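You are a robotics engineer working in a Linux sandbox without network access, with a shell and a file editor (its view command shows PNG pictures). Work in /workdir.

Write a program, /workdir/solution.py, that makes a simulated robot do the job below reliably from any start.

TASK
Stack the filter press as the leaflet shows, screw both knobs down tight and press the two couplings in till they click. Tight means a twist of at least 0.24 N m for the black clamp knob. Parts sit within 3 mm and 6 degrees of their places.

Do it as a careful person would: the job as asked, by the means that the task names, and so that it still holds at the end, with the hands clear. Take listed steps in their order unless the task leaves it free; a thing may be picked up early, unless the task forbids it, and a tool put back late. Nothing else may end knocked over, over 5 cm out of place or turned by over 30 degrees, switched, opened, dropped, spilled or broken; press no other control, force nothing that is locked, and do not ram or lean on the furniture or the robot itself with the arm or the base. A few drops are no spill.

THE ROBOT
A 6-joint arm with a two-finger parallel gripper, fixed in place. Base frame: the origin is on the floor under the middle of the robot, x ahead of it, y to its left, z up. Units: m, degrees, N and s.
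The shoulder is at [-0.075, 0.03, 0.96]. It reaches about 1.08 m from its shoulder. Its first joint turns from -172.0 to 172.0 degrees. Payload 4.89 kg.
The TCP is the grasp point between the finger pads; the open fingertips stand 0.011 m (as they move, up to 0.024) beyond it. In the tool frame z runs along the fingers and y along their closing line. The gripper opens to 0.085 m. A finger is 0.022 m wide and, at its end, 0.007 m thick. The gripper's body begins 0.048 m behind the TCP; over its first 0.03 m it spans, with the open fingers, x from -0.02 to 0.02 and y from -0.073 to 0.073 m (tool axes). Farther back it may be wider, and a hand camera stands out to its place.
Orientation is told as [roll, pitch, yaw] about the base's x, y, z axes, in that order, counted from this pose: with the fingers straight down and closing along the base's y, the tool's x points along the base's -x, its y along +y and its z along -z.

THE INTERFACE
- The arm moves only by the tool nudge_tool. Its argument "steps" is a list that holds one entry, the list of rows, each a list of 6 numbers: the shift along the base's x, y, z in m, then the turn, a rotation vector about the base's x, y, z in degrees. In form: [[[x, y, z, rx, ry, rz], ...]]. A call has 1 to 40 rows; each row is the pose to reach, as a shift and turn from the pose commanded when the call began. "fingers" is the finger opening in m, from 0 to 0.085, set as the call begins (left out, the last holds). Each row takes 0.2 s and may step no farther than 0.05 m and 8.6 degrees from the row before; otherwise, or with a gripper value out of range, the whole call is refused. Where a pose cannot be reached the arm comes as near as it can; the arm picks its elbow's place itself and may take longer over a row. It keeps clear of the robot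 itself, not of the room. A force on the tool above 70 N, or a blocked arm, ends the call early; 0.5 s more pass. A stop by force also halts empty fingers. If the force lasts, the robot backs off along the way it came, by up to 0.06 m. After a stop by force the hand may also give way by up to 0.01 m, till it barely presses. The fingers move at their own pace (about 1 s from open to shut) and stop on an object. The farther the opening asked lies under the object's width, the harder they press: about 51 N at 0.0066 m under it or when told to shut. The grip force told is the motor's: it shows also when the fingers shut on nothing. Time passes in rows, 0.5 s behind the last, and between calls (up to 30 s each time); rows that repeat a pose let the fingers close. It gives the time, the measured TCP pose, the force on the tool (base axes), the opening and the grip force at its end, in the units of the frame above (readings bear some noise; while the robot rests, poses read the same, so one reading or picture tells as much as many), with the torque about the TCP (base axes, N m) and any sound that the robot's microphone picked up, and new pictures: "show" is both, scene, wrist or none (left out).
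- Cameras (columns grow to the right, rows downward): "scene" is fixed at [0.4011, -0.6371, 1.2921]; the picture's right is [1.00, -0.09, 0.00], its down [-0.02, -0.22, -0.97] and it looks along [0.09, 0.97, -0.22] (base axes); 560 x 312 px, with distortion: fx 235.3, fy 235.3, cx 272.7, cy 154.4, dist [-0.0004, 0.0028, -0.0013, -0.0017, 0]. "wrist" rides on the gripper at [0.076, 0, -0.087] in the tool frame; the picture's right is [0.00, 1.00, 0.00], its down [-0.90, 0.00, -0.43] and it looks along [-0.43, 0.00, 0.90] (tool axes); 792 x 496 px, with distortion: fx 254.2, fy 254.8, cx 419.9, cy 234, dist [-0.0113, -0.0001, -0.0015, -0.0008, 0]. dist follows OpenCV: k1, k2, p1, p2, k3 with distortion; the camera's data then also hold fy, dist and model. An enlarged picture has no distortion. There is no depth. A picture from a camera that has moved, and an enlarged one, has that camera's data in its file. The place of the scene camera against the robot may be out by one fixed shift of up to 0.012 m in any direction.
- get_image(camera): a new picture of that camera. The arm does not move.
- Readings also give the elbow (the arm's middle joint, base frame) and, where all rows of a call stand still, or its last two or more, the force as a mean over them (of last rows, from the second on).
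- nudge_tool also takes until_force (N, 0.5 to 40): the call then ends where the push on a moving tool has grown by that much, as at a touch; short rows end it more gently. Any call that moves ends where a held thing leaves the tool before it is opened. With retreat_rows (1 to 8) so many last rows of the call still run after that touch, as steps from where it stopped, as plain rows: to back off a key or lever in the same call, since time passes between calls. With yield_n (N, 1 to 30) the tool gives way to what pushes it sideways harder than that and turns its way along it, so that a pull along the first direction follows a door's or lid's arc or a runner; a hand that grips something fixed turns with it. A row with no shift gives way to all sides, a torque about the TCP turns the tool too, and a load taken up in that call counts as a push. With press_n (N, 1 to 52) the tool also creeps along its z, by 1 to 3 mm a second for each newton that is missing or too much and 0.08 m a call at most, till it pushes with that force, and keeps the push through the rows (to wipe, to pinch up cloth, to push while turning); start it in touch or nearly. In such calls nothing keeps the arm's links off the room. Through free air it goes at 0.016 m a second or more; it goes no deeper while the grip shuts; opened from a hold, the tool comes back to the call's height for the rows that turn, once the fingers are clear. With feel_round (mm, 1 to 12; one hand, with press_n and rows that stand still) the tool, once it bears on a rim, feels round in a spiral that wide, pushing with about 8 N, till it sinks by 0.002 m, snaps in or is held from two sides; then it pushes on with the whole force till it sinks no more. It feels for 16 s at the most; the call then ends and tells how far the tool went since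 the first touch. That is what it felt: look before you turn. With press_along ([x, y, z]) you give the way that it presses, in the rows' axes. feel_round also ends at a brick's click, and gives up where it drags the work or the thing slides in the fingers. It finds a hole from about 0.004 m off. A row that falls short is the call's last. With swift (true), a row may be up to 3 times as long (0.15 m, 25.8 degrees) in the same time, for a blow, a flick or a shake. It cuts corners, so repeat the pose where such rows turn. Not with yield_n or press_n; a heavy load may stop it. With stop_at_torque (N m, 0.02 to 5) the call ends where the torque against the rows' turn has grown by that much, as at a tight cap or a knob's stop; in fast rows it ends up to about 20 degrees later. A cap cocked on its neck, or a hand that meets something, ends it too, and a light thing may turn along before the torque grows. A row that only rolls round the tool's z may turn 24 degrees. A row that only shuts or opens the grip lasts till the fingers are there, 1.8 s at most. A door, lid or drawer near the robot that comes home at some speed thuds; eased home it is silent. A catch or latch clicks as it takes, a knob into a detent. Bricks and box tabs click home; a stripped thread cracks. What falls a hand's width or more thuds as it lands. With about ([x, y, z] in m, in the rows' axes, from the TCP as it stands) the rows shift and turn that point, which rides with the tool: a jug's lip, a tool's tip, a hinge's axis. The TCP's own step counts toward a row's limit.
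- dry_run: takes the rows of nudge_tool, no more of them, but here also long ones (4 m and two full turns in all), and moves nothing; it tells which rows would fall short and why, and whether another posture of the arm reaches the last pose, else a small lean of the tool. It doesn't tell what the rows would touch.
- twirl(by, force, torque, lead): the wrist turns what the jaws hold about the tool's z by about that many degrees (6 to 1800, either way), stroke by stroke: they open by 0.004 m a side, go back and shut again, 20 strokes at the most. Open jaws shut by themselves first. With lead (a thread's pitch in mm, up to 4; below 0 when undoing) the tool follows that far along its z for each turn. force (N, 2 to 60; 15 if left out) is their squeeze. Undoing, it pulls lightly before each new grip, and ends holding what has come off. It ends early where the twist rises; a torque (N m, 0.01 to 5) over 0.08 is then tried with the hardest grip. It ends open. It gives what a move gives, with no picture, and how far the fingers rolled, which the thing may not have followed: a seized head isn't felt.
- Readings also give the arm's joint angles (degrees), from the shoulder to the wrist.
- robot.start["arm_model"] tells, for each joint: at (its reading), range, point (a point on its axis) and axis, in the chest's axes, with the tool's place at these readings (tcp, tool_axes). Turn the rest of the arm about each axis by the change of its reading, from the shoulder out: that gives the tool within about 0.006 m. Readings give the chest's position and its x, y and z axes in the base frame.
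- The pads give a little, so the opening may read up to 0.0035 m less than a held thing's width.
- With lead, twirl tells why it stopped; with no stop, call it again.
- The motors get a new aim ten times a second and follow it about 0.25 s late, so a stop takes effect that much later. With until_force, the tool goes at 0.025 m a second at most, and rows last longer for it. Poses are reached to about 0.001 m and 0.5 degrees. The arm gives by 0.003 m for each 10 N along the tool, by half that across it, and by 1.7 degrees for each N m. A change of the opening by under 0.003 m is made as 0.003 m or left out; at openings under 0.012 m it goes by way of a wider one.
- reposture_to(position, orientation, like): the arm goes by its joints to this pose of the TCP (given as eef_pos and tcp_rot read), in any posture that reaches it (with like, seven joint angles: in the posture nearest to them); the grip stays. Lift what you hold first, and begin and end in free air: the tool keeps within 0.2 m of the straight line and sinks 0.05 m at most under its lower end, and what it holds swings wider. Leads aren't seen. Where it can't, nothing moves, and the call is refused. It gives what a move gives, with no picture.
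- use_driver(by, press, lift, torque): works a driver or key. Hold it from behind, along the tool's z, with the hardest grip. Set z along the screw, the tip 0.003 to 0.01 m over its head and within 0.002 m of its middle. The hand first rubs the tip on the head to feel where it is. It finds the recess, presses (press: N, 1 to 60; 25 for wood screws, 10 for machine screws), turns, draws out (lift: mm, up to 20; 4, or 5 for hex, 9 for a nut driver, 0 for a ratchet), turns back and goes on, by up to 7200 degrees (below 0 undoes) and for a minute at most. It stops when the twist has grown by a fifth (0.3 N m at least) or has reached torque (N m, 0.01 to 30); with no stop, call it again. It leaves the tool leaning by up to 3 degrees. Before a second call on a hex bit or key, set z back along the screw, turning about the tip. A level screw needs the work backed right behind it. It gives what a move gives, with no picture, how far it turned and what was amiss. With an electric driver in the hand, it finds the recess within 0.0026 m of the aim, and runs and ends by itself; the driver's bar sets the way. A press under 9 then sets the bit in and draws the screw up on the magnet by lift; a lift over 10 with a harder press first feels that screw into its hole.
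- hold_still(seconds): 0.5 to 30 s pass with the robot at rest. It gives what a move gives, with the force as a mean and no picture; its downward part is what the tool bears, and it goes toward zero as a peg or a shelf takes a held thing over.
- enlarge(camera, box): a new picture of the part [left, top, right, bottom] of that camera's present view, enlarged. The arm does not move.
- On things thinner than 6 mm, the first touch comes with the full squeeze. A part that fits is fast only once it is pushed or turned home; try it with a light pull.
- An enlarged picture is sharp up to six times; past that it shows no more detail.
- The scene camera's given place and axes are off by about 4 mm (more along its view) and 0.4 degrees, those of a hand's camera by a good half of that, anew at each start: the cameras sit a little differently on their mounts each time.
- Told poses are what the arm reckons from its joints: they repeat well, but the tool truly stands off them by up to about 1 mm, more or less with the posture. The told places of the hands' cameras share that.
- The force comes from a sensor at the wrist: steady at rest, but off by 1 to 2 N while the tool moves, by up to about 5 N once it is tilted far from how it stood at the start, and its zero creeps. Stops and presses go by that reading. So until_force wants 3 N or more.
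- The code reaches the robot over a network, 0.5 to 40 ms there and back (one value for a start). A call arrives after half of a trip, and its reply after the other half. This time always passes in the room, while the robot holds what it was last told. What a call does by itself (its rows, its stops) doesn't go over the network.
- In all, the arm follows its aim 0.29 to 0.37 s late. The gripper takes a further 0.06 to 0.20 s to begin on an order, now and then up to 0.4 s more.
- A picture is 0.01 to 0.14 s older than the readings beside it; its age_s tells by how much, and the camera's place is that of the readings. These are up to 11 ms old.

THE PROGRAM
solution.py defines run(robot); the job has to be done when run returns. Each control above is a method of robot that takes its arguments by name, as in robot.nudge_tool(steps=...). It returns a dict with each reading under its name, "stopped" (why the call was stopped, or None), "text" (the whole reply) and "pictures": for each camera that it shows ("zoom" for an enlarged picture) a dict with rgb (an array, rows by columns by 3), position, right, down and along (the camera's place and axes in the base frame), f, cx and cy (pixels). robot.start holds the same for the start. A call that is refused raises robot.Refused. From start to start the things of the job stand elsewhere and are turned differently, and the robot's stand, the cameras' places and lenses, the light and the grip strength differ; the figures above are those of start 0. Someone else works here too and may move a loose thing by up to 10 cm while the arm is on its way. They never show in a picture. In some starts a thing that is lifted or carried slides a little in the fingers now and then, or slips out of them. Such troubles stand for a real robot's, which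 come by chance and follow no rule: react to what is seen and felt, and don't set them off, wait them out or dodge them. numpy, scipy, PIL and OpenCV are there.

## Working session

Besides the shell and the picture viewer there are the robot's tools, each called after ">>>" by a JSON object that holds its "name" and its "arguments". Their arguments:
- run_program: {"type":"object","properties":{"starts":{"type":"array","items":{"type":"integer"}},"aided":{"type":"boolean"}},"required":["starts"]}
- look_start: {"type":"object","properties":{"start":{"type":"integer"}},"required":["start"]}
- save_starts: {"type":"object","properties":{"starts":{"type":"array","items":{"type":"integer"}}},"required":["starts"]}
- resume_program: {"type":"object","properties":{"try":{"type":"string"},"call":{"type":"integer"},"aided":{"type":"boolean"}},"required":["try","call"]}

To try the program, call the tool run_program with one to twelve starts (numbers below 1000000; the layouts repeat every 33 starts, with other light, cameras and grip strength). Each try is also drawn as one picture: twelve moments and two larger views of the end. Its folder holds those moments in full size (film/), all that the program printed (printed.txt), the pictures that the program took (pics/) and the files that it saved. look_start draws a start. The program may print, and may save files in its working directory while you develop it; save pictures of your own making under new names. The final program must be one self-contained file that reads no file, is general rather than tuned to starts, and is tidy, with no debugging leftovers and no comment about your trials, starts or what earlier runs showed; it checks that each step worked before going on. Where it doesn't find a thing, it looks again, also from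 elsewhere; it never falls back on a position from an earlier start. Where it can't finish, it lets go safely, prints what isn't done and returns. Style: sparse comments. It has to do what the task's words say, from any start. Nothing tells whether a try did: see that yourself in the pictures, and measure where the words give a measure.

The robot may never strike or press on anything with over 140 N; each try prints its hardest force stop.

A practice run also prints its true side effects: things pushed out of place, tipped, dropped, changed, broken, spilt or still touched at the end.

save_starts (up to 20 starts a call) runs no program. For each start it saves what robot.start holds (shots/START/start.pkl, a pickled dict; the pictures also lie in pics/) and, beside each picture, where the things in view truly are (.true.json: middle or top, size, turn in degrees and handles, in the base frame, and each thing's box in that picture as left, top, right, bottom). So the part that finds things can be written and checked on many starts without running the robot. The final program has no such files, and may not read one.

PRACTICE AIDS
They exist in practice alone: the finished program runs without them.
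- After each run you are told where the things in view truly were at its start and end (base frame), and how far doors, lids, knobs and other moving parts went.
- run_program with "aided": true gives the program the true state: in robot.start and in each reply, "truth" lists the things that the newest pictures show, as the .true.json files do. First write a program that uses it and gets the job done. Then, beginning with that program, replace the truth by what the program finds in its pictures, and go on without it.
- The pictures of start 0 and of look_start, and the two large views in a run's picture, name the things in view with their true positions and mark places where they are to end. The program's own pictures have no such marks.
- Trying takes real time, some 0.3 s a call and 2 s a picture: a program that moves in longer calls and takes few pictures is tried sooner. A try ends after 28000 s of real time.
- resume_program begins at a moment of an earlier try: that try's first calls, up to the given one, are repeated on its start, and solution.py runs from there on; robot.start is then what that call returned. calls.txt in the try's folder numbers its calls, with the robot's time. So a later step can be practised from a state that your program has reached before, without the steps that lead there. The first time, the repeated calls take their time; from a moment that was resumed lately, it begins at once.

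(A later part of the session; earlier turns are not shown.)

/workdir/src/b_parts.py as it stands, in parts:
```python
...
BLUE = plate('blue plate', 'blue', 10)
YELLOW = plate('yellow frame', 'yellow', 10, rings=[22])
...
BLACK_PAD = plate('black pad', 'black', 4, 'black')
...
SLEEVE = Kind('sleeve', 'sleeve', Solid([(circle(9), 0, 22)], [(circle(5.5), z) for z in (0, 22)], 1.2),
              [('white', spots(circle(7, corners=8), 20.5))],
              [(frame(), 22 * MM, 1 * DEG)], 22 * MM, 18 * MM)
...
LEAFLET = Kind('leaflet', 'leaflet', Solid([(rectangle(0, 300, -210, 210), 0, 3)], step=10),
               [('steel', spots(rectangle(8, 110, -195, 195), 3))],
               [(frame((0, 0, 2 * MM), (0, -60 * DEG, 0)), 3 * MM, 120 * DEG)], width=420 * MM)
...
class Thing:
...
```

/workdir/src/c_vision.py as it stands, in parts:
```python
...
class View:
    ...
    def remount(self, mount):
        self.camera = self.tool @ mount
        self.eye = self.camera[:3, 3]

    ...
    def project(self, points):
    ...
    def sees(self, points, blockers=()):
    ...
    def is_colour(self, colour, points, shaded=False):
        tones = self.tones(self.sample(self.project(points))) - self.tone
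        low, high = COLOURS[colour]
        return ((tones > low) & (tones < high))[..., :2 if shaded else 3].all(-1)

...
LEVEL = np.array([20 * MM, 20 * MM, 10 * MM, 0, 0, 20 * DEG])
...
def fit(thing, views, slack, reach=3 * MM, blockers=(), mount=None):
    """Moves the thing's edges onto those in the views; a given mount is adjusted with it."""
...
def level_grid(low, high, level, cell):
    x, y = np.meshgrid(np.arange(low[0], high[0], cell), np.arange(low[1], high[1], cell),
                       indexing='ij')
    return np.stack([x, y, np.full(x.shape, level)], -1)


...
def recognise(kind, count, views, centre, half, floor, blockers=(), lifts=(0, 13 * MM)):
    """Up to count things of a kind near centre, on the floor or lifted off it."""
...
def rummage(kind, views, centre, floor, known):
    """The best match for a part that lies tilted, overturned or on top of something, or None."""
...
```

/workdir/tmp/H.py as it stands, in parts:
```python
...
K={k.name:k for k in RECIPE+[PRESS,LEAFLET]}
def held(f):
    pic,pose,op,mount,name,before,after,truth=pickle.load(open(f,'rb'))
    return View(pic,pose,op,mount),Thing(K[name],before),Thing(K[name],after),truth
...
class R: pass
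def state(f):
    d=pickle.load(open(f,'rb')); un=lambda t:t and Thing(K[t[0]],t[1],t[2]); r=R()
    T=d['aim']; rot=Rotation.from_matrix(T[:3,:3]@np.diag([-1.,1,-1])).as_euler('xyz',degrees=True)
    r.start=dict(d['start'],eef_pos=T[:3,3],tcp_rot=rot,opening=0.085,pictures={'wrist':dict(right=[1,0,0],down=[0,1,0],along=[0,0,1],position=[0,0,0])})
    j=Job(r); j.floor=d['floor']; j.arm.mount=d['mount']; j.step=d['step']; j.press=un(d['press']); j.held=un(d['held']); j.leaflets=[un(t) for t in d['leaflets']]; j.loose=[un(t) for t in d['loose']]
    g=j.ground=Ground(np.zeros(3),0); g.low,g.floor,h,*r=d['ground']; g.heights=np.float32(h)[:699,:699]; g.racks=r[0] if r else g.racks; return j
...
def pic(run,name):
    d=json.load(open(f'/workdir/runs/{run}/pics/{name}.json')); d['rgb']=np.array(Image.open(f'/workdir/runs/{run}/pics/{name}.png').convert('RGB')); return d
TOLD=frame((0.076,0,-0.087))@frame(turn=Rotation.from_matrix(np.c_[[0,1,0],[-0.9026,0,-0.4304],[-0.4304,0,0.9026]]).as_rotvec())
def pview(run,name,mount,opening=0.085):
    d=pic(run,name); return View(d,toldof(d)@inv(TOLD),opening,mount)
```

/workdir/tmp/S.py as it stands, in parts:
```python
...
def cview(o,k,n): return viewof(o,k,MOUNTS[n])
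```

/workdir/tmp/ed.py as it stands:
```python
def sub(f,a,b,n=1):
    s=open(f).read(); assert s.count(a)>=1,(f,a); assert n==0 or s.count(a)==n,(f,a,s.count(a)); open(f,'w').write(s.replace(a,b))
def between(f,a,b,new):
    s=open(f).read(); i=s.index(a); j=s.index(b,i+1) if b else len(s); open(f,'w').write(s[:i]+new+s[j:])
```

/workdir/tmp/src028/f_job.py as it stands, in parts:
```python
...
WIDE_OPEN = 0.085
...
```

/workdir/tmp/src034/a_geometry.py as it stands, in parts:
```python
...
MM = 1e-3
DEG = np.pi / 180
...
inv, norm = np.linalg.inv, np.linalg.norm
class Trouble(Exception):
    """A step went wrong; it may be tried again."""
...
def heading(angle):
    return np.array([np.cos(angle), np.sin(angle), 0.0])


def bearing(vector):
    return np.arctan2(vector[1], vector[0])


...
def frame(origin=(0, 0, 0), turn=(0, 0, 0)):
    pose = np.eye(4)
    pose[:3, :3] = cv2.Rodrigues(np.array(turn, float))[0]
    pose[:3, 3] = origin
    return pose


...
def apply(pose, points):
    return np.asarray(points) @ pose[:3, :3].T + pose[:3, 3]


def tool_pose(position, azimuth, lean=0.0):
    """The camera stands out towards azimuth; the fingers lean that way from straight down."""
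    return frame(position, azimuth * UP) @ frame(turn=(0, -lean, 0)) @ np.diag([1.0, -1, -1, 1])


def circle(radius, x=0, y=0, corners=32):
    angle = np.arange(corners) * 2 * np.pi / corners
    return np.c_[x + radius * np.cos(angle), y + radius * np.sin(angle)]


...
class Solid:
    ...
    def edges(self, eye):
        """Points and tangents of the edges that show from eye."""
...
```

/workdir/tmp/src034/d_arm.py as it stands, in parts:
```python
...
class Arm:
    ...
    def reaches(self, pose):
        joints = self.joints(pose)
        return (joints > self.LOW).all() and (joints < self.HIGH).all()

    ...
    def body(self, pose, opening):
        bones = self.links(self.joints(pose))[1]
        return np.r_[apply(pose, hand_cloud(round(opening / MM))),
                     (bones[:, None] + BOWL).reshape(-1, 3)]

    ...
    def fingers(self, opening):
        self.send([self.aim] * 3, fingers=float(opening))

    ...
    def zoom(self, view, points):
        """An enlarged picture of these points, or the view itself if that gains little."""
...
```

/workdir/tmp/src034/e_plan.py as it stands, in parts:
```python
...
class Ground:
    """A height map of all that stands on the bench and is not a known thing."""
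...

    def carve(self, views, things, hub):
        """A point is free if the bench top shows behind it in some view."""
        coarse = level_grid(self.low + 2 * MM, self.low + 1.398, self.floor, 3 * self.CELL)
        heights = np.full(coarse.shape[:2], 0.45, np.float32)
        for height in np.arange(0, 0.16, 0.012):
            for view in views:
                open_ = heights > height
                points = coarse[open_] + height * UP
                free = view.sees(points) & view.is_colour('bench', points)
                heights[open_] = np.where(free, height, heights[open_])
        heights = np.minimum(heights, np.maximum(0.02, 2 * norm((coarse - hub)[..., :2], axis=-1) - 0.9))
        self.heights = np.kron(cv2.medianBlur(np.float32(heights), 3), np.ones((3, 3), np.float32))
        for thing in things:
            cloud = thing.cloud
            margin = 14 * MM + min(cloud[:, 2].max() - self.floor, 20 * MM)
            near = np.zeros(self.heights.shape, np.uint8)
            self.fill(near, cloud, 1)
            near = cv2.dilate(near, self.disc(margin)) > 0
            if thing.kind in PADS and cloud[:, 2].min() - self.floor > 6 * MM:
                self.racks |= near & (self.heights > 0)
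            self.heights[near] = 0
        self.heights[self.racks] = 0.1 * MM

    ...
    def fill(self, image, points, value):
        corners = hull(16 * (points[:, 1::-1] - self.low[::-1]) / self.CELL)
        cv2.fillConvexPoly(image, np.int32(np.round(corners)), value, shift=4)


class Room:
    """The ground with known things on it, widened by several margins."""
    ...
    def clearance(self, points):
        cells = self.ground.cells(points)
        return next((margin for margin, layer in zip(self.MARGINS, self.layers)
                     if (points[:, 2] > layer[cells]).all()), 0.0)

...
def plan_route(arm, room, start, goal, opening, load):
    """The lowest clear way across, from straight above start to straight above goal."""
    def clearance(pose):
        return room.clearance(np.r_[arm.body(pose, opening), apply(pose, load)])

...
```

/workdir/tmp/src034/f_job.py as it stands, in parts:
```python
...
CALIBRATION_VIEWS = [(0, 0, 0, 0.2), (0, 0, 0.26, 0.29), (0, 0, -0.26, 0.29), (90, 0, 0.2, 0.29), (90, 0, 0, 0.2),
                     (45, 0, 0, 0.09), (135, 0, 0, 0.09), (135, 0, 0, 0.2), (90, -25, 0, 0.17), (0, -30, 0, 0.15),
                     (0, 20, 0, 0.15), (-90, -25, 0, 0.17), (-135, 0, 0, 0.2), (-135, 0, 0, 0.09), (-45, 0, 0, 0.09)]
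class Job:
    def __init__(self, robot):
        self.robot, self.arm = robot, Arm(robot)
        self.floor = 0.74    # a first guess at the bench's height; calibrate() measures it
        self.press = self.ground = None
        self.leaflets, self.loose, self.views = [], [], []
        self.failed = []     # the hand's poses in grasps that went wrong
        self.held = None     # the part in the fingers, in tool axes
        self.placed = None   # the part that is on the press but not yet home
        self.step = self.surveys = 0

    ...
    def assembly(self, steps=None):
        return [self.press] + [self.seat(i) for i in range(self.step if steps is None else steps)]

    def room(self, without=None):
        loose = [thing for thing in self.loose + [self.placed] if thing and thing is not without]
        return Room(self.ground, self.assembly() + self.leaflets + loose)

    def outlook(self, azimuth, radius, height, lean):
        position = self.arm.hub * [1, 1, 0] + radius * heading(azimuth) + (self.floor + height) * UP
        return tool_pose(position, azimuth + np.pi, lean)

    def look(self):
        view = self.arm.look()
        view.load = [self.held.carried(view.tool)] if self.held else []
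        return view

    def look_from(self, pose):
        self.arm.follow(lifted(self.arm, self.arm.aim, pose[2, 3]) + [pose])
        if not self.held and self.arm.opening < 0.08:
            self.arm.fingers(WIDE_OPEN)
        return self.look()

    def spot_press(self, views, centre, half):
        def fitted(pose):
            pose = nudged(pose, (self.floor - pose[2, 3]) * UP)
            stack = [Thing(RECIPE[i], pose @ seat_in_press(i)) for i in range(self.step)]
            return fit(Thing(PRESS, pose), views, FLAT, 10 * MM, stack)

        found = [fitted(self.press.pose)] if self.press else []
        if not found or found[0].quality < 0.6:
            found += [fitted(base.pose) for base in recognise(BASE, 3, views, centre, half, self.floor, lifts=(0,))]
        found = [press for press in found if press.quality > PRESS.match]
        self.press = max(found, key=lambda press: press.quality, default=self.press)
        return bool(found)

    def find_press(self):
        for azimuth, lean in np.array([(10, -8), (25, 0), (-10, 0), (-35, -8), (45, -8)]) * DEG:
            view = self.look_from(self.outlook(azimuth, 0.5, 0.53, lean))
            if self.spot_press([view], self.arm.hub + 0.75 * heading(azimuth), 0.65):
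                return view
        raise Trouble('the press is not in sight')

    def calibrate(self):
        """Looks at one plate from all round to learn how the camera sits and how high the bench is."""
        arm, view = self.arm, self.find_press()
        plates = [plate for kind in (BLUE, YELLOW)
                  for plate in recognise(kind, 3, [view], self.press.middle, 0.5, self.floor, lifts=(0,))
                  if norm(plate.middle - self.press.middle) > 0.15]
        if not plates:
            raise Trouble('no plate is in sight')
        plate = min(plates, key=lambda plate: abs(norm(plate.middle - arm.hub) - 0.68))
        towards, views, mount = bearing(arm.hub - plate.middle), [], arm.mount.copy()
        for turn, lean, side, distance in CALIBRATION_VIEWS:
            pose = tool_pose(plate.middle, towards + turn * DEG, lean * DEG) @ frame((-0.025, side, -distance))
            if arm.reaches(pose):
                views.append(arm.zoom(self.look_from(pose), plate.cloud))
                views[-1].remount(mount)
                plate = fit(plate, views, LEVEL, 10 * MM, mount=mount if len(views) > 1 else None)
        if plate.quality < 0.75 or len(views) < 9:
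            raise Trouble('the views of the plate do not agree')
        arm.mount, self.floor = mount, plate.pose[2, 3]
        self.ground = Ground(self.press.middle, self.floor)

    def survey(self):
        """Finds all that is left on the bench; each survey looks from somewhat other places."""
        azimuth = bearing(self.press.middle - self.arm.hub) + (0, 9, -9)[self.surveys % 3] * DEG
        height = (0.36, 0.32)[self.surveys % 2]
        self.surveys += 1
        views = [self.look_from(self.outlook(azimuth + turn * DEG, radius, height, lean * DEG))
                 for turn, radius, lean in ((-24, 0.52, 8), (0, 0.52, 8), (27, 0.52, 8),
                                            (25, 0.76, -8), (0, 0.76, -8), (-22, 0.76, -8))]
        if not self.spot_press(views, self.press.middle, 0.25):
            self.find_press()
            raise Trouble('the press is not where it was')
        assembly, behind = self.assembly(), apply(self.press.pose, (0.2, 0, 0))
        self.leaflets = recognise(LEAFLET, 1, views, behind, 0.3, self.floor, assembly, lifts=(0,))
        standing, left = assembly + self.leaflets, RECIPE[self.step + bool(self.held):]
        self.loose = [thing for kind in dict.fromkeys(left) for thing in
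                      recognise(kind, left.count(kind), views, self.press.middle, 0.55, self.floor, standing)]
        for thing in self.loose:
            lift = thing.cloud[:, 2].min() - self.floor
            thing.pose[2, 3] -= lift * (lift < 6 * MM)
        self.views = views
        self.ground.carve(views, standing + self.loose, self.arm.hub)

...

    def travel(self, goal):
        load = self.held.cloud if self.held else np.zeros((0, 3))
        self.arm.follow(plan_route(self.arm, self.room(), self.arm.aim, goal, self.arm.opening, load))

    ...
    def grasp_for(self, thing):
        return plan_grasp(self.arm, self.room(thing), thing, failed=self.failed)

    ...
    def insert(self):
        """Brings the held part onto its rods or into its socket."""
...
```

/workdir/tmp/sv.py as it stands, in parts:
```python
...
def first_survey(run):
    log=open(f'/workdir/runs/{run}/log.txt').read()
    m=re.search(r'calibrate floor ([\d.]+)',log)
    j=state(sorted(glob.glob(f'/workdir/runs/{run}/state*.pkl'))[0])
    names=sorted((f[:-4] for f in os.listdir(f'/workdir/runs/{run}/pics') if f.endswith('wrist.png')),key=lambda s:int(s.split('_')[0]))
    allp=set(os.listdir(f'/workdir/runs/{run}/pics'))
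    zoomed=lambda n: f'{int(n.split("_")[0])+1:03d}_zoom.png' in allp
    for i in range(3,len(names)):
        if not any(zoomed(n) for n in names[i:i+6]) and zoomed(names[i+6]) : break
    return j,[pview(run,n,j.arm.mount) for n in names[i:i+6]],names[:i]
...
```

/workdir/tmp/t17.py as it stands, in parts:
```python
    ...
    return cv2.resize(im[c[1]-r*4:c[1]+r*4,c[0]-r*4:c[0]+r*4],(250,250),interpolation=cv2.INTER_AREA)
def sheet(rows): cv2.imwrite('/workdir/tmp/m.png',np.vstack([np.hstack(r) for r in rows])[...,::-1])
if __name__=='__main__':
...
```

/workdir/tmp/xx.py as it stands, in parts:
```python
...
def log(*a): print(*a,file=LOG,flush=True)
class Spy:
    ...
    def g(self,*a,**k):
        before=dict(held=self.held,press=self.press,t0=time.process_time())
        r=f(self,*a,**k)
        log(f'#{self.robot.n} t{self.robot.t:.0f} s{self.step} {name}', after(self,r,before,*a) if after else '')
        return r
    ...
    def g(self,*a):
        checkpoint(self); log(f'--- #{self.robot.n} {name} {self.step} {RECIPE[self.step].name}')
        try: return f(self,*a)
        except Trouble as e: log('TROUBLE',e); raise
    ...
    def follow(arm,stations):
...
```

```bash
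cd /workdir && export OMP_NUM_THREADS=1 && python3 - <<'E'
import sys; sys.path.insert(0,'tmp')
from ed import *
f='src/e_plan.py'
sub(f,'''    def carve(self, views, things, hub):''','''    def fence(self, views, hub):
        """Takes all that lies beyond the robot and the bench top in view for a wall."""
        grid = level_grid(self.low, self.low + 1.4, self.floor, 5 * self.CELL)
        bench = np.any([view.sees(grid) & view.is_colour('bench', grid) for view in views], 0)
        bench = ndimage.binary_opening(bench, iterations=2)
        self.heights[:] = 1
        self.fill(self.heights, np.r_[grid[bench][:, :2], circle(0.3, *hub[:2])], 0.03)
        return self

    def carve(self, views, things, hub):''')
f='src/f_job.py'
sub(f,'''        self.press = self.ground = None
''','''        self.press = self.ground = None
        self.bounds = None   # the room between the walls, for looking round
''')
between(f,'    def look_from(self, pose):','    def spot_press','''    def can_look_from(self, pose):
        return self.arm.reaches(pose) and self.bounds.clearance(self.arm.body(pose, WIDE_OPEN)) >= 14 * MM

    def look_from(self, pose):
        if self.bounds:
            self.travel(pose, self.bounds)
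        else:
            self.arm.follow([pose])
        if not self.held and self.arm.opening < 0.08:
            self.arm.fingers(WIDE_OPEN)
        return self.look()

''')
between(f,'    def find_press(self):','    def survey(self):','''    def find_press(self):
        for azimuth, lean in np.array([(10, -8), (-10, 0), (25, 0), (-35, -8), (40, -8)]) * DEG:
            view = self.look_from(self.outlook(azimuth, 0.5, 0.53, lean))
            if self.spot_press([view], self.arm.hub + 0.75 * heading(azimuth), 0.65):
                return view
        raise Trouble('the press is not in sight')

    def find_leaflets(self, views):
        behind = apply(self.press.pose, (0.2, 0, 0))
        self.leaflets = recognise(LEAFLET, 1, views, behind, 0.3, self.floor, self.assembly(), lifts=(0,))

    def views_round(self, plate):
        towards = bearing(self.arm.hub - plate.middle)
        poses = [tool_pose(plate.middle, towards + turn * DEG, lean * DEG) @ frame((-0.025, side, -distance))
                 for turn, lean, side, distance in CALIBRATION_VIEWS]
        return [pose for pose in poses if self.can_look_from(pose)]

    def calibrate(self):
        """Looks at one plate from all round to learn how the camera sits and how high the bench is."""
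        arm, self.bounds = self.arm, None
        views = [self.find_press()]
        views.append(self.look_from(self.outlook(bearing(self.press.middle - arm.hub), 0.52, 0.5, 0)))
        self.spot_press(views[1:], self.press.middle, 0.25)
        self.find_leaflets(views[1:])
        walls = Ground(self.press.middle, self.floor).fence(views, arm.hub)
        self.bounds = Room(walls, self.assembly() + self.leaflets)
        plates = [plate for kind in (BLUE, YELLOW)
                  for plate in recognise(kind, 3, views[1:], self.press.middle, 0.5, self.floor, lifts=(0,))]
        if not plates:
            raise Trouble('no plate is in sight')
        plate = max(plates, key=lambda plate: len(self.views_round(plate))
                    - 10 * abs(norm(plate.middle - arm.hub) - 0.68))
        views, mount = [], arm.mount.copy()
        for pose in self.views_round(plate):
            views.append(arm.zoom(self.look_from(pose), plate.cloud))
            views[-1].remount(mount)
            plate = fit(plate, views, LEVEL, 10 * MM, mount=mount if len(views) > 1 else None)
        if plate.quality < 0.75 or len(views) < 9:
            raise Trouble('the views of the plate do not agree')
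        arm.mount, self.floor = mount, plate.pose[2, 3]
        self.ground = Ground(self.press.middle, self.floor)

''')
between(f,'        views = [self.look_from(self.outlook(azimuth + turn','        if not self.spot_press(views, self.press.middle, 0.25):\n            self.find_press','''        poses = [self.outlook(azimuth + turn * DEG, radius, height, lean * DEG)
                 for turn, radius, lean in ((-24, 0.52, 8), (0, 0.52, 8), (27, 0.52, 8),
                                            (25, 0.76, -8), (0, 0.76, -8), (-22, 0.76, -8))]
        views = [self.look_from(pose) for pose in poses if self.can_look_from(pose)]
''')
sub(f,'''        assembly, behind = self.assembly(), apply(self.press.pose, (0.2, 0, 0))
        self.leaflets = recognise(LEAFLET, 1, views, behind, 0.3, self.floor, assembly, lifts=(0,))
        standing, left = assembly + self.leaflets,''','''        self.find_leaflets(views)
        standing, left = self.assembly() + self.leaflets,''')
sub(f,'''    def travel(self, goal):
        load = self.held.cloud if self.held else np.zeros((0, 3))
        self.arm.follow(plan_route(self.arm, self.room(), self.arm.aim, goal, self.arm.opening, load))''','''    def travel(self, goal, room=None):
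        load = self.held.cloud if self.held else np.zeros((0, 3))
        self.arm.follow(plan_route(self.arm, room or self.room(), self.arm.aim, goal, self.arm.opening, load))''')
E
cat > tmp/t22.py <<'E'
import sys,os; sys.path.insert(0,'/workdir/tmp')
from H import *
for n in map(int,sys.argv[1:]):
    o=load(n); r=R(); r.start=o['start']; j=Job(r); arm=j.arm
    th=[Thing(K[a],b,c) for a,b,c in pickle.load(open(f'/workdir/tmp/scene{n}.pkl','rb'))]
    j.press=th[0]; views=[cview(o,'over',n),cview(o,'s1',n)]
    j.find_leaflets(views[1:])
    j.bounds=Room(Ground(j.press.middle,j.floor).fence(views,arm.hub),j.assembly()+j.leaflets)
    plates=[t for t in th if t.kind in(BLUE,YELLOW)]
    plate=max(plates,key=lambda plate: len(j.views_round(plate))-10*abs(norm(plate.middle-arm.hub)-0.68))
    at=j.outlook(bearing(j.press.middle-arm.hub),0.52,0.5,0); t0=time.time(); bad=0
    for pose in j.views_round(plate):
        try: plan_route(arm,j.bounds,at,pose,0.085,np.zeros((0,3))); at=pose
        except Trouble: bad+=1
    sv=[sum(j.can_look_from(j.outlook(bearing(j.press.middle-arm.hub)+(d+turn)*DEG,radius,h,lean*DEG)) for turn, radius, lean in ((-24, 0.52, 8), (0, 0.52, 8), (27, 0.52, 8),(25, 0.76, -8), (0, 0.76, -8), (-22, 0.76, -8))) for d in (0,9,-9) for h in (.36,.32)]
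    print(n,len(j.leaflets),[len(j.views_round(p)) for p in plates],len(j.views_round(plate)),apply(inv(j.press.pose),plate.middle)[:2].round(2),'r%.2f'%norm(plate.middle-arm.hub),'bad',bad,'t%.1f'%(time.time()-t0),sv,flush=True)
E
(python3 tmp/t22.py $(seq 1 16) > tmp/o1 & python3 tmp/t22.py $(seq 17 32) > tmp/o2; wait); cat tmp/o1 tmp/o2
```

```text
1 0 [14, 8, 15, 13, 14, 11] 15 [-0.09  0.18] r0.70 bad 0 t0.2 [6, 6, 6, 6, 6, 6]
2 0 [13, 15, 13, 12, 12, 14] 15 [0.07 0.17] r0.76 bad 0 t0.3 [6, 6, 6, 6, 6, 6]
3 0 [4, 15, 12, 2, 13, 6] 15 [-0.19  0.18] r0.71 bad 0 t0.3 [6, 6, 6, 6, 6, 6]
4 0 [12, 14, 13, 2, 14, 12] 14 [-0.12  0.32] r0.75 bad 0 t0.3 [6, 6, 6, 6, 6, 6]
5 0 [2, 12, 14, 14, 15, 12] 15 [-0.21  0.22] r0.67 bad 0 t0.3 [6, 6, 6, 6, 6, 6]
6 0 [11, 14, 12, 13, 2, 12] 14 [-0.25 -0.  ] r0.57 bad 0 t0.2 [6, 6, 6, 6, 6, 6]
7 0 [14, 13, 15, 14, 12, 12] 15 [-0.04  0.17] r0.67 bad 0 t0.3 [6, 6, 6, 6, 6, 6]
8 0 [14, 15, 14, 2, 14, 13] 15 [-0.08  0.16] r0.73 bad 0 t0.3 [6, 6, 6, 6, 6, 6]
9 0 [15, 11, 14, 13, 2, 12] 15 [-0.11  0.18] r0.72 bad 0 t0.3 [6, 6, 6, 6, 6, 6]
10 0 [12, 13, 15, 14, 2, 13] 15 [-0.11  0.17] r0.67 bad 0 t0.2 [6, 6, 6, 6, 6, 6]
11 0 [14, 12, 15, 8, 14, 12] 15 [-0.04  0.21] r0.75 bad 0 t0.3 [6, 6, 6, 6, 6, 6]
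12 0 [12, 14, 14, 14, 8, 14] 14 [-0.18  0.18] r0.63 bad 0 t0.2 [6, 6, 6, 6, 6, 6]
13 0 [12, 15, 14, 4, 11, 14] 15 [-0.09  0.17] r0.71 bad 0 t0.3 [6, 6, 6, 6, 6, 6]
14 0 [11, 14, 15, 2, 14, 2] 15 [-0.09  0.16] r0.76 bad 0 t0.3 [6, 6, 6, 6, 6, 6]
15 0 [15, 14, 14, 13, 13, 10] 15 [0.04 0.18] r0.76 bad 0 t0.3 [6, 6, 6, 6, 6, 6]
16 0 [14, 12, 15, 14, 14, 13] 15 [-0.11  0.18] r0.66 bad 0 t0.3 [6, 6, 6, 6, 6, 6]
17 0 [12, 14, 15, 13, 14, 2] 15 [0.03 0.2 ] r0.76 bad 0 t0.3 [6, 6, 6, 6, 6, 6]
18 0 [14, 13, 15, 9, 13, 14] 15 [0.03 0.17] r0.73 bad 0 t0.3 [6, 6, 6, 6, 6, 6]
19 0 [14, 11, 14, 13, 2, 14] 14 [-0.21  0.36] r0.69 bad 0 t0.2 [6, 6, 6, 6, 6, 6]
20 0 [11, 14, 15, 2, 13, 12] 15 [-0.11  0.21] r0.72 bad 0 t0.3 [6, 6, 6, 6, 6, 6]
21 0 [11, 14, 15, 4, 12, 2] 15 [-0.18  0.13] r0.70 bad 0 t0.3 [6, 6, 6, 6, 6, 6]
22 0 [14, 13, 15, 14, 13, 4] 15 [-0.08  0.19] r0.69 bad 0 t0.2 [6, 6, 6, 6, 6, 6]
23 0 [14, 15, 14, 2, 13, 13] 15 [-0.03  0.15] r0.72 bad 0 t0.3 [6, 6, 6, 6, 6, 6]
24 0 [12, 15, 14, 2, 13, 13] 15 [-0.02  0.17] r0.76 bad 0 t0.3 [6, 6, 6, 6, 6, 6]
25 0 [14, 15, 12, 13, 6, 13] 15 [-0.07  0.18] r0.75 bad 0 t0.3 [6, 6, 6, 6, 6, 6]
26 0 [14, 12, 15, 2, 14, 12] 15 [-0.17  0.23] r0.70 bad 0 t0.3 [6, 6, 6, 6, 6, 6]
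27 0 [2, 12, 14, 4, 14, 13] 14 [-0.22  0.3 ] r0.66 bad 0 t0.2 [6, 6, 6, 6, 6, 6]
28 0 [14, 11, 14, 13, 13, 11] 14 [-0.08  0.16] r0.65 bad 0 t0.2 [6, 6, 6, 6, 6, 6]
29 1 [14, 15, 12, 12, 12, 2] 15 [-0.04  0.17] r0.75 bad 0 t0.3 [6, 6, 6, 6, 6, 6]
30 0 [14, 15, 11, 12, 13, 12] 15 [-0.02  0.18] r0.72 bad 0 t0.3 [6, 6, 6, 6, 6, 6]
31 0 [15, 12, 14, 15, 2, 12] 15 [-0.17  0.14] r0.67 bad 0 t0.2 [6, 6, 6, 6, 6, 6]
32 0 [15, 14, 14, 10, 13, 6] 15 [-0.02  0.19] r0.70 bad 0 t0.2 [6, 6, 6, 6, 6, 6]
```

```bash
cd /workdir && grep -v "changed by as much" runs/034_start20/log.txt | grep -A7 "STRAYS\|UNKNOWN" | cut -c1-230 | tail -48; ls runs/034_start{13,15,20,27,32}/stray*
```

```text
   UNKNOWN {'name': 'yellow spacer frame', 'centre': [0.617, 0.451, 0.762], 'size': [0.114, 0.056, 0.01], 'yaw': 134.0, 'tilt': 20}
#327   measure press q0.73 d=[-0.15 -0.58  0.  ] r=[ 0.    0.   -0.08] 
#329 t664 s5 sight NONE seat err [-0.21 -0.12 23.74]
#329 STRAYS missing ['yellow frame'] cpu 33 []
--- #329 fit_next 5 yellow frame
#333   measure yellow frame q1.00 d=[-0.74 -2.12  0.21] r=[0.   0.   0.69] err [ 0.84 -0.37 -0.04]
#336 t705 s5 lower short 0.0 F=[-1.  -0.8 -1.5] d=[ 0.12 -0.5   0.24] r=[-0.01  0.09 -0.18]
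#340 t709 s5 measure_held yellow frame q0.88 d=[-0.31 -0.05  0.69] r=[-0.06 -0.23 -0.09] err [0.63 0.56 0.04]
#340 t709 s5 pick_up yellow frame direct=False opening=0.0684 F=21.4 lean=23 askew=0
#343 t713 s5 measure_held yellow frame q0.93 d=[-0.01  0.02 -0.05] r=[0.01 0.06 0.06] err [ 0.67  0.84 -0.7 ]
#344 t716 s5 lower short 0.0 F=[-1.3 -0.8 -0.3] d=[-0.05 -0.07  0.94] r=[-0.07 -0.2   0.32]
runs/034_start20/stray0329.pkl
runs/034_start27/stray0513.pkl
runs/034_start32/stray0515.pkl
runs/034_start32/stray0562.pkl
runs/034_start32/stray0583.pkl
runs/034_start32/stray0639.pkl
runs/034_start32/stray0660.pklls: cannot access 'runs/034_start13/stray*': No such file or directory
ls: cannot access 'runs/034_start15/stray*': No such file or directory
```

```bash
cd /workdir && python3 - <<'E'
import sys; sys.path.insert(0,'tmp')
from ed import *
f='src/f_job.py'
sub(f,'''        self.find_leaflets(views[1:])
        walls = Ground(self.press.middle, self.floor).fence(views, arm.hub)
        self.bounds = Room(walls, self.assembly() + self.leaflets)
''','''        self.bounds = Room(Ground(self.press.middle, self.floor).fence(views, arm.hub), self.assembly())
''')
between(f,'    def find_leaflets(self, views):','    def views_round','')
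sub(f,'''        self.find_leaflets(views)
        standing, left = self.assembly() + self.leaflets,''','''        assembly, behind = self.assembly(), apply(self.press.pose, (0.2, 0, 0))
        self.leaflets = recognise(LEAFLET, 1, views, behind, 0.3, self.floor, assembly, lifts=(0,))
        standing, left = assembly + self.leaflets,''')
sub(f,'''        plate = max(plates, key=lambda plate: len(self.views_round(plate))
                    - 10 * abs(norm(plate.middle - arm.hub) - 0.68))
''','''        spot = apply(self.press.pose, (-0.15, 0, 0))
        plate = max(plates, key=lambda plate: len(self.views_round(plate)) - 20 * norm(plate.middle - spot))
''')
E
for r in 13 15 20 27 32; do echo "== $r"; grep "survey\|STRAYS\|UNKNOWN\|INJECT\|TROUBLE\|left the\|NONE" runs/034_start$r/log.txt | sed "s/'size': \[[^]]*\], //; s/nudge_tool stop=stopped in //; s/; the comm[^[]*//; s/{'name': //" | cut -c1-170 | tail -17; done
```

```text
== 13
#502 INJECT blue plate at press frame [-54.57 107.49 179.52]
TROUBLE injected drop
#519 t1086 s6 survey cpu 20 leaflets [0.96] loose 10/10 blu0.61 bro0.87 yel0.89 hea0.88 sle0.76 sle0.73 kno0.83 kno0.78 gre0.66 red0.72
   UNKNOWN 'blue drain plate', 'centre': [0.461, 0.58, 0.757], 'yaw': 133.0, 'tilt': 13}
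#523   measure blue plate NONE
TROUBLE the blue plate is not where it was
#538 t1143 s6 survey cpu 23 leaflets [1.0] loose 10/10 blu0.55 bro0.81 yel0.90 hea0.88 sle0.76 sle0.71 kno0.81 kno0.77 gre0.64 red0.73
#542   measure blue plate NONE
TROUBLE the blue plate is not where it was
#557 t1203 s6 survey cpu 20 leaflets [0.96] loose 9/10 bro0.85 yel0.90 hea0.89 sle0.78 sle0.72 kno0.82 kno0.81 gre0.67 red0.70
   UNKNOWN 'blue drain plate', 'centre': [0.461, 0.58, 0.757], 'yaw': 133.0, 'tilt': 13}
#561   measure press NONE
TROUBLE the press is not where it was
#576 t1252 s6 survey cpu 19 leaflets [0.97] loose 10/10 blu0.58 bro0.80 yel0.90 hea0.89 sle0.80 sle0.75 kno0.83 kno0.79 gre0.68 red0.74
   UNKNOWN 'blue drain plate', 'centre': [0.461, 0.58, 0.757], 'yaw': 133.0, 'tilt': 13}
#580   measure blue plate NONE
TROUBLE the blue plate is not where it was
== 15
#222 t363 s4 survey cpu 21 leaflets [0.99] loose 12/12 bla0.61 yel0.97 yel0.92 blu0.92 bro0.89 hea0.91 sle0.76 sle0.75 kno0.87 kno0.85 gre0.67 red0.67
#226   measure black pad NONE
TROUBLE the black pad is not where it was
#241 t419 s4 survey cpu 20 leaflets [0.99] loose 12/12 bla0.62 yel0.94 yel0.92 blu0.89 bro0.84 hea0.88 sle0.77 sle0.70 kno0.84 kno0.83 gre0.71 red0.67
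#245   measure black pad NONE
TROUBLE the black pad is not where it was
#260 t476 s4 survey cpu 20 leaflets [0.98] loose 12/12 bla0.62 yel0.96 yel0.92 blu0.96 bro0.85 hea0.90 sle0.78 sle0.76 kno0.85 kno0.85 gre0.66 red0.68
#264   measure black pad NONE
TROUBLE the black pad is not where it was
#279 t531 s4 survey cpu 24 leaflets [0.98] loose 12/12 bla0.62 yel0.97 yel0.90 blu0.97 bro0.79 hea0.91 sle0.73 sle0.72 kno0.89 kno0.81 gre0.64 red0.67
#283   measure black pad NONE
TROUBLE the black pad is not where it was
#298 t593 s4 survey cpu 21 leaflets [0.99] loose 12/12 bla0.58 yel0.94 yel0.93 blu0.95 bro0.91 hea0.89 sle0.75 sle0.73 kno0.85 kno0.84 gre0.70 red0.66
TROUBLE the fingers missed the black pad
#323 t661 s4 survey cpu 19 leaflets [0.98] loose 12/12 bla0.61 yel0.95 yel0.90 blu0.97 bro0.84 hea0.90 sle0.73 sle0.72 kno0.85 kno0.85 gre0.67 red0.65
#327   measure black pad NONE
TROUBLE the black pad is not where it was
== 20
#446   measure yellow frame NONE
TROUBLE the yellow frame is not where it was
#463 t919 s8 survey cpu 16 leaflets [0.98] loose 8/8 yel0.57 hea0.90 sle0.84 sle0.81 kno0.89 kno0.84 gre0.69 red0.79
#467   measure yellow frame NONE
TROUBLE the yellow frame is not where it was
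#483 t976 s8 survey cpu 19 leaflets [1.0] loose 8/8 yel0.59 hea0.91 sle0.80 sle0.77 kno0.86 kno0.85 gre0.67 red0.71
#487   measure yellow frame NONE
TROUBLE the yellow frame is not where it was
#503 t1041 s8 survey cpu 17 leaflets [0.99] loose 8/8 yel0.56 hea0.92 sle0.79 sle0.75 kno0.87 kno0.83 gre0.65 red0.75
#507   measure yellow frame NONE
TROUBLE the yellow frame is not where it was
#523 t1098 s8 survey cpu 17 leaflets [0.97] loose 8/8 yel0.60 hea0.91 sle0.83 sle0.79 kno0.86 kno0.85 gre0.69 red0.76
#527   measure yellow frame NONE
TROUBLE the yellow frame is not where it was
#543 t1157 s8 survey cpu 19 leaflets [1.0] loose 8/8 yel0.56 hea0.92 sle0.79 sle0.76 kno0.88 kno0.84 gre0.69 red0.74
#547   measure yellow frame NONE
TROUBLE the yellow frame is not where it was
== 27
TROUBLE the sleeve is out of reach
#528 t901 s11 survey cpu 12 leaflets [0.98] loose 5/5 sle0.58 kno0.86 kno0.83 gre0.69 red0.67
   UNKNOWN 'white sleeve', 'centre': [0.662, 0.275, 0.748], 'yaw': 47.0, 'tilt': 90}
#532   measure sleeve NONE
TROUBLE the sleeve is not where it was
#548 t948 s11 survey cpu 12 leaflets [1.0] loose 5/5 sle0.56 kno0.88 kno0.83 gre0.74 red0.65
   UNKNOWN 'white sleeve', 'centre': [0.662, 0.275, 0.748], 'yaw': 47.0, 'tilt': 90}
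#552   measure sleeve NONE
TROUBLE the sleeve is not where it was
#568 t997 s11 survey cpu 12 leaflets [0.99] loose 5/5 sle0.56 kno0.85 kno0.82 gre0.68 red0.76
   UNKNOWN 'white sleeve', 'centre': [0.662, 0.275, 0.748], 'yaw': 47.0, 'tilt': 90}
#572   measure sleeve NONE
TROUBLE the sleeve is not where it was
#588 t1045 s11 survey cpu 16 leaflets [0.96] loose 5/5 sle0.58 kno0.82 kno0.77 gre0.68 red0.74
   UNKNOWN 'white sleeve', 'centre': [0.662, 0.275, 0.748], 'yaw': 47.0, 'tilt': 90}
#593   measure sleeve NONE
TROUBLE the sleeve is not where it was
== 32
#598 t1102 s11 survey cpu 15 leaflets [0.99] loose 5/5 sle0.56 kno0.88 kno0.77 gre0.74 red0.70
   UNKNOWN 'white sleeve', 'centre': [0.701, 0.311, 0.748], 'yaw': -73.0, 'tilt': 90}
TROUBLE no sleeve is in sight and within reach
#613 t1140 s11 survey cpu 16 leaflets [0.97] loose 5/5 sle0.56 kno0.84 kno0.81 gre0.68 red0.71
   UNKNOWN 'white sleeve', 'centre': [0.701, 0.311, 0.748], 'yaw': -73.0, 'tilt': 90}
#617   measure sleeve NONE
TROUBLE the sleeve is not where it was
#633 t1195 s11 survey cpu 13 leaflets [0.99] loose 4/5 kno0.85 kno0.83 gre0.76 red0.70
   UNKNOWN 'white sleeve', 'centre': [0.701, 0.311, 0.748], 'yaw': -73.0, 'tilt': 90}
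#639 t1214 s11 sight NONE seat err [ 63.17 -63.88   0.57]
#639 STRAYS missing ['sleeve'] cpu 14 ['sleeve q0.74 tilt 94 at [701.12 311.38 748.28] err [0.12 0.38 0.28] true tilt 90']
TROUBLE the sleeve is out of reach
#654 t1253 s11 survey cpu 12 leaflets [0.99] loose 4/5 kno0.88 kno0.82 gre0.73 red0.71
   UNKNOWN 'white sleeve', 'centre': [0.701, 0.311, 0.748], 'yaw': -73.0, 'tilt': 90}
#660 t1271 s11 sight NONE seat err [ 63.37 -64.3    0.57]
#660 STRAYS missing ['sleeve'] cpu 13 []
TROUBLE no sleeve is in sight and within reach
```

```bash
cd /workdir && export OMP_NUM_THREADS=1 && cat tmp/t17.py | head -30; cat > tmp/Y.py <<'E'
import sys,os,re,ast; sys.path.insert(0,'/workdir/tmp')
from H import *
def surveys(run):
    """all surveys of a run: call, step, unknown truths"""
    out=[]; L=open(f'/workdir/runs/{run}/log.txt').read().split('\n')
    for i,l in enumerate(L):
        m=re.match(r'#(\d+) t\d+ s(\d+) survey',l)
        if m:
            u=[]; k=i+1
            while L[k].strip().startswith('UNKNOWN'): u.append(ast.literal_eval(L[k].strip()[8:])); k+=1
            out.append((int(m[1]),int(m[2]),u))
    return out
def scene(run,call):
    st=sorted(glob.glob(f'/workdir/runs/{run}/state*.pkl')); before=[f for f in st if int(f[-8:-4])<call]
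    j=state(before[-1] if before else st[0])
    names=sorted((f[:-4] for f in os.listdir(f'/workdir/runs/{run}/pics') if f.endswith('wrist.png')),key=lambda s:int(s.split('_')[0]))
    names=[n for n in names if int(n.split('_')[0])<=call+OFF][-6:]
    j.views=[pview(run,n,j.arm.mount) for n in names]; j.names=names; j.held=None
    return j
OFF=1
def crops(views,things,at,half=0.075,size=250):
    out=[]
    for v in views:
        c=v.project(at); r=half*v.focal[0]/norm(at-v.eye); s=size/(2*r)
        M=np.array([[s,0,size/2-s*c[0]],[0,s,size/2-s*c[1]]])
        im=cv2.warpAffine(v.image,M,(size,size),flags=cv2.INTER_CUBIC).clip(0,255).astype(np.uint8)
        for t in things:
            P=apply(t.pose,t.kind.solid.edges(apply(inv(t.pose),v.eye))[0]); P=P[v.sees(P)]
            for u in v.project(P)*s+M[:,2]: cv2.circle(im,tuple(np.round(u*16).astype(int).tolist()),10,(255,0,255),-1,cv2.LINE_AA,4)
        out.append(im)
    return np.hstack(out)
def sheet(rows): cv2.imwrite('/workdir/tmp/m.png',np.vstack(rows)[...,::-1])
E
cat > tmp/t23.py <<'E'
from Y import *
rows=[]
for run,call,at in (('034_start13',519,(0.461,0.58,0.757)),('034_start15',222,(0.724,0.332,0.753)),('034_start20',463,(0.617,0.451,0.762)),('034_start27',528,(0.662,0.275,0.748)),('034_start32',613,(0.701,0.311,0.748))):
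    j=scene(run,call); print(j.names); rows.append(crops(j.views,[],np.array(at),0.09,210))
sheet(rows)
E
cd tmp; python3 t23.py
```

```text
from t6 import *
def crop(v,t,r=45):
    im=overlay(v,[t],4); c=((v.project(t.middle)+.5)*4).astype(int); im=cv2.copyMakeBorder(im,400,400,400,400,0); c=np.clip(c,-200,np.array(im.shape[1::-1])-600)+400
    return cv2.resize(im[c[1]-r*4:c[1]+r*4,c[0]-r*4:c[0]+r*4],(250,250),interpolation=cv2.INTER_AREA)
def sheet(rows): cv2.imwrite('/workdir/tmp/m.png',np.vstack([np.hstack(r) for r in rows])[...,::-1])
if __name__=='__main__':
    rows=[]
    for n,kind in ((12,SLEEVE),(12,BLUE),(3,SLEEVE)):
        j=job(n); f=rummage(kind,j.views,j.press.middle,0.74,[j.press]+j.leaflets+j.loose); print(f.quality,f.middle,f.tilt/DEG)
        rows.append([crop(v,f,45 if kind is BLUE else 25) for v in j.views])
    sheet(rows)
['502_wrist', '504_wrist', '506_wrist', '508_wrist', '511_wrist', '519_wrist']
['192_wrist', '197_wrist', '204_wrist', '209_wrist', '218_wrist', '220_wrist']
['431_wrist', '440_wrist', '442_wrist', '446_wrist', '453_wrist', '457_wrist']
['502_wrist', '511_wrist', '513_wrist', '519_wrist', '527_wrist', '529_wrist']
['599_wrist', '602_wrist', '604_wrist', '606_wrist', '609_wrist', '611_wrist']
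```

```bash
cd /workdir && export OMP_NUM_THREADS=1 && python3 - <<'E'
import sys; sys.path.insert(0,'tmp')
from ed import *
between('tmp/Y.py',"    names=[n for n in names if int","    j.views=",'''    z=[json.load(open(f'/workdir/runs/{run}/pics/{n}.json'))['position'][2] for n in names]
    ends=[i for i in range(12,len(z)) if min(z[i-5:i+1])>1.13 and (i+1==len(z) or z[i+1]<1.13 or False)]
    groups=[]; i=12
    while i+6<=len(z):
        if min(z[i:i+6])>1.13 and np.ptp(z[i:i+6])<0.04: groups.append(names[i:i+6]); i+=6
        else: i+=1
    calls=[c for c,_,_ in surveys(run)]; assert len(calls)==len(groups),(len(calls),len(groups))
    names=groups[calls.index(call)]
''')
E
cd tmp; python3 t23.py
```

```text
['558_wrist', '560_wrist', '562_wrist', '564_wrist', '566_wrist', '568_wrist']
['243_wrist', '245_wrist', '248_wrist', '250_wrist', '252_wrist', '254_wrist']
['497_wrist', '499_wrist', '501_wrist', '503_wrist', '505_wrist', '507_wrist']
['565_wrist', '567_wrist', '569_wrist', '571_wrist', '573_wrist', '575_wrist']
['655_wrist', '657_wrist', '659_wrist', '661_wrist', '663_wrist', '665_wrist']
```

View /workdir/tmp/m.png

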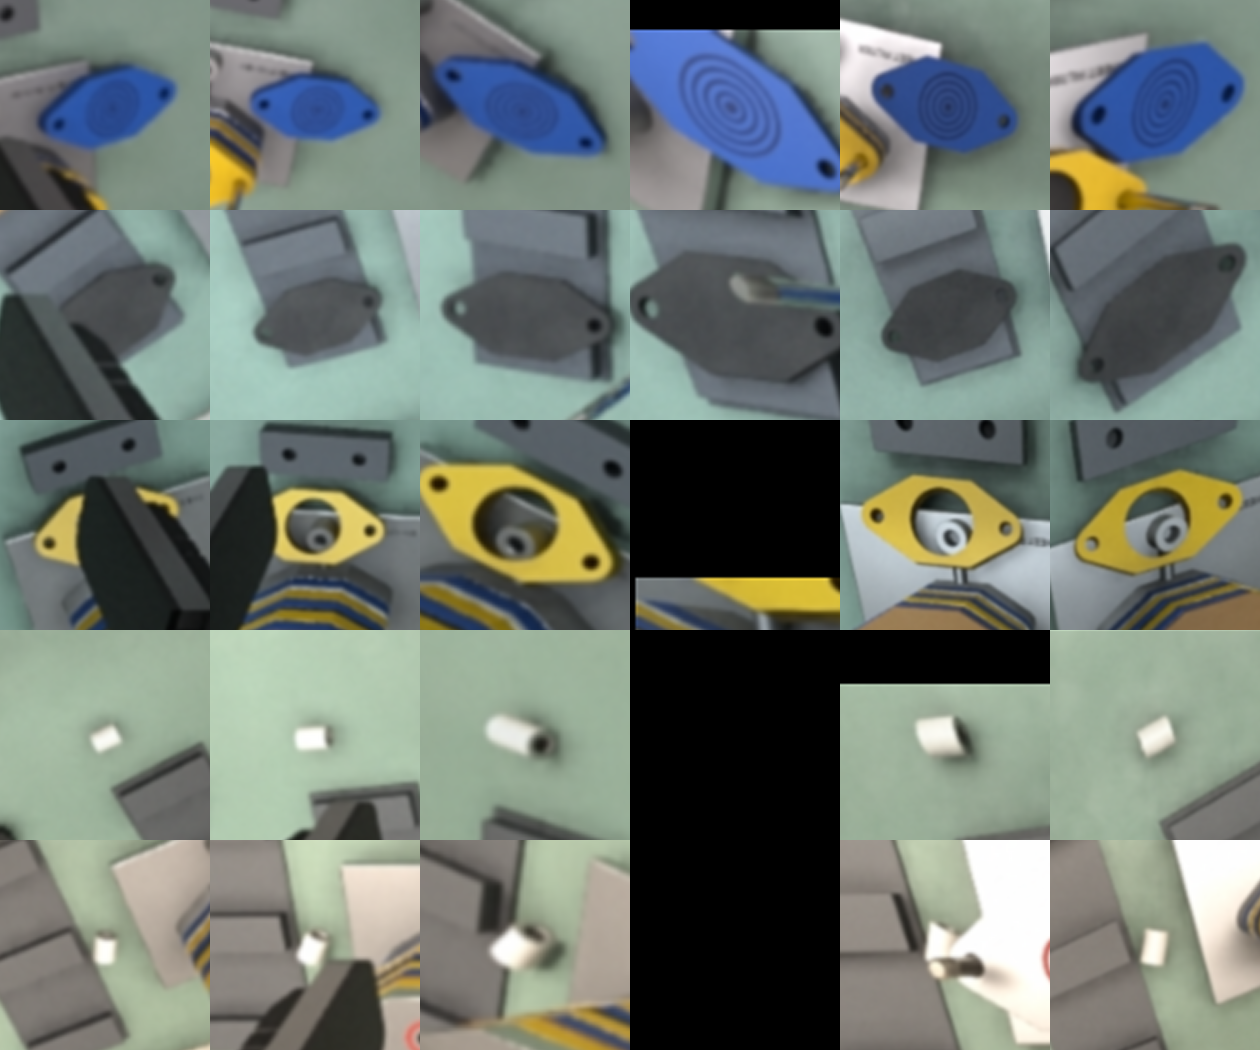

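```bash
cd /workdir && export OMP_NUM_THREADS=1 && grep -h "UNKNOWN" runs/034_start{15,27}/log.txt | sort | uniq -c | head; python3 - <<'E'
import re,glob,collections,numpy as np
q=collections.defaultdict(list)
for f in glob.glob('/workdir/runs/034_start*/log.txt'):
    L=open(f).read().split('\n')
    l=next((l for l in L if ' survey ' in l),None)
    if l:
        for k,v in re.findall(r' ([a-z]{3})(\d\.\d\d)',l): q[k].append(float(v))
for k,v in q.items(): print(k,min(v),np.median(v),max(v))
E
cat > tmp/t24.py <<'E'
from Y import *
CASES=(('034_start13',519,BLUE,(0.461,0.58,0.757)),('034_start15',222,BLACK_PAD,(0.724,0.332,0.753)),('034_start20',463,YELLOW,(0.617,0.451,0.762)),('034_start20',323,YELLOW,(0.617,0.451,0.762)),('034_start27',528,SLEEVE,(0.662,0.275,0.748)),('034_start32',613,SLEEVE,(0.701,0.311,0.748)))
if __name__=='__main__':
  rows=[]
  for run,call,kind,at in CASES:
    call=min((c for c,_,_ in surveys(run)),key=lambda c:abs(c-call))
    j=scene(run,call); at=np.array(at); t0=time.time()
    j.loose=[t for t in j.loose if norm(t.middle-at)>0.02]
    known=j.assembly()+j.leaflets+j.loose
    t=rummage(kind,j.views,j.press.middle,j.floor,known)
    print(run,call,kind.name,t and (round(t.quality,2),round(t.tilt/DEG),(t.middle-at)*1e3),'t%.0f'%(time.time()-t0))
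    rows.append(crops(j.views,[t] if t else [],at,0.07 if kind.form=='plate' else 0.03,210))
    if t:
        j.loose.append(t); j.ground.carve(j.views,known+[t],j.arm.hub); g=j.grasp_for(t); print('   grasp',g and (round(g.cost,1),g.width,round(np.degrees(np.arccos(-g.pose[2,2])))))
  sheet(rows)
E
cd tmp; python3 t24.py
```

```text
      7    UNKNOWN {'name': 'white sleeve', 'centre': [0.662, 0.275, 0.748], 'size': [0.018, 0.018, 0.022], 'yaw': 47.0, 'tilt': 90}
blu 0.89 0.94 0.98
whi 0.8 0.9 0.95
yel 0.89 0.94 0.98
bla 0.68 0.73 0.77
bro 0.77 0.85 0.89
hea 0.84 0.86 0.96
sle 0.63 0.75 0.83
kno 0.72 0.84 0.91
gre 0.62 0.66 0.72
red 0.66 0.71 0.8
034_start13 519 blue plate (np.float64(0.91), 13, array([-0.5713,  0.7693,  1.0949])) t5
   grasp (np.float64(9.3), 0.056, 13)
034_start15 222 black pad (np.float64(0.86), 16, array([ 0.2606,  1.8661, -0.7604])) t13
   grasp (np.float64(11.9), 0.056, 16)
034_start20 463 yellow frame None t20
034_start20 323 yellow frame None t19
034_start27 528 sleeve (np.float64(0.71), 92, array([ 1.3409,  0.5971, -0.0346])) t7
   grasp (np.float64(15.9), 0.018000000000000002, 30)
034_start32 613 sleeve (np.float64(0.73), 92, array([ 1.5559, -0.4342, -0.8908])) t8
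   grasp None
```

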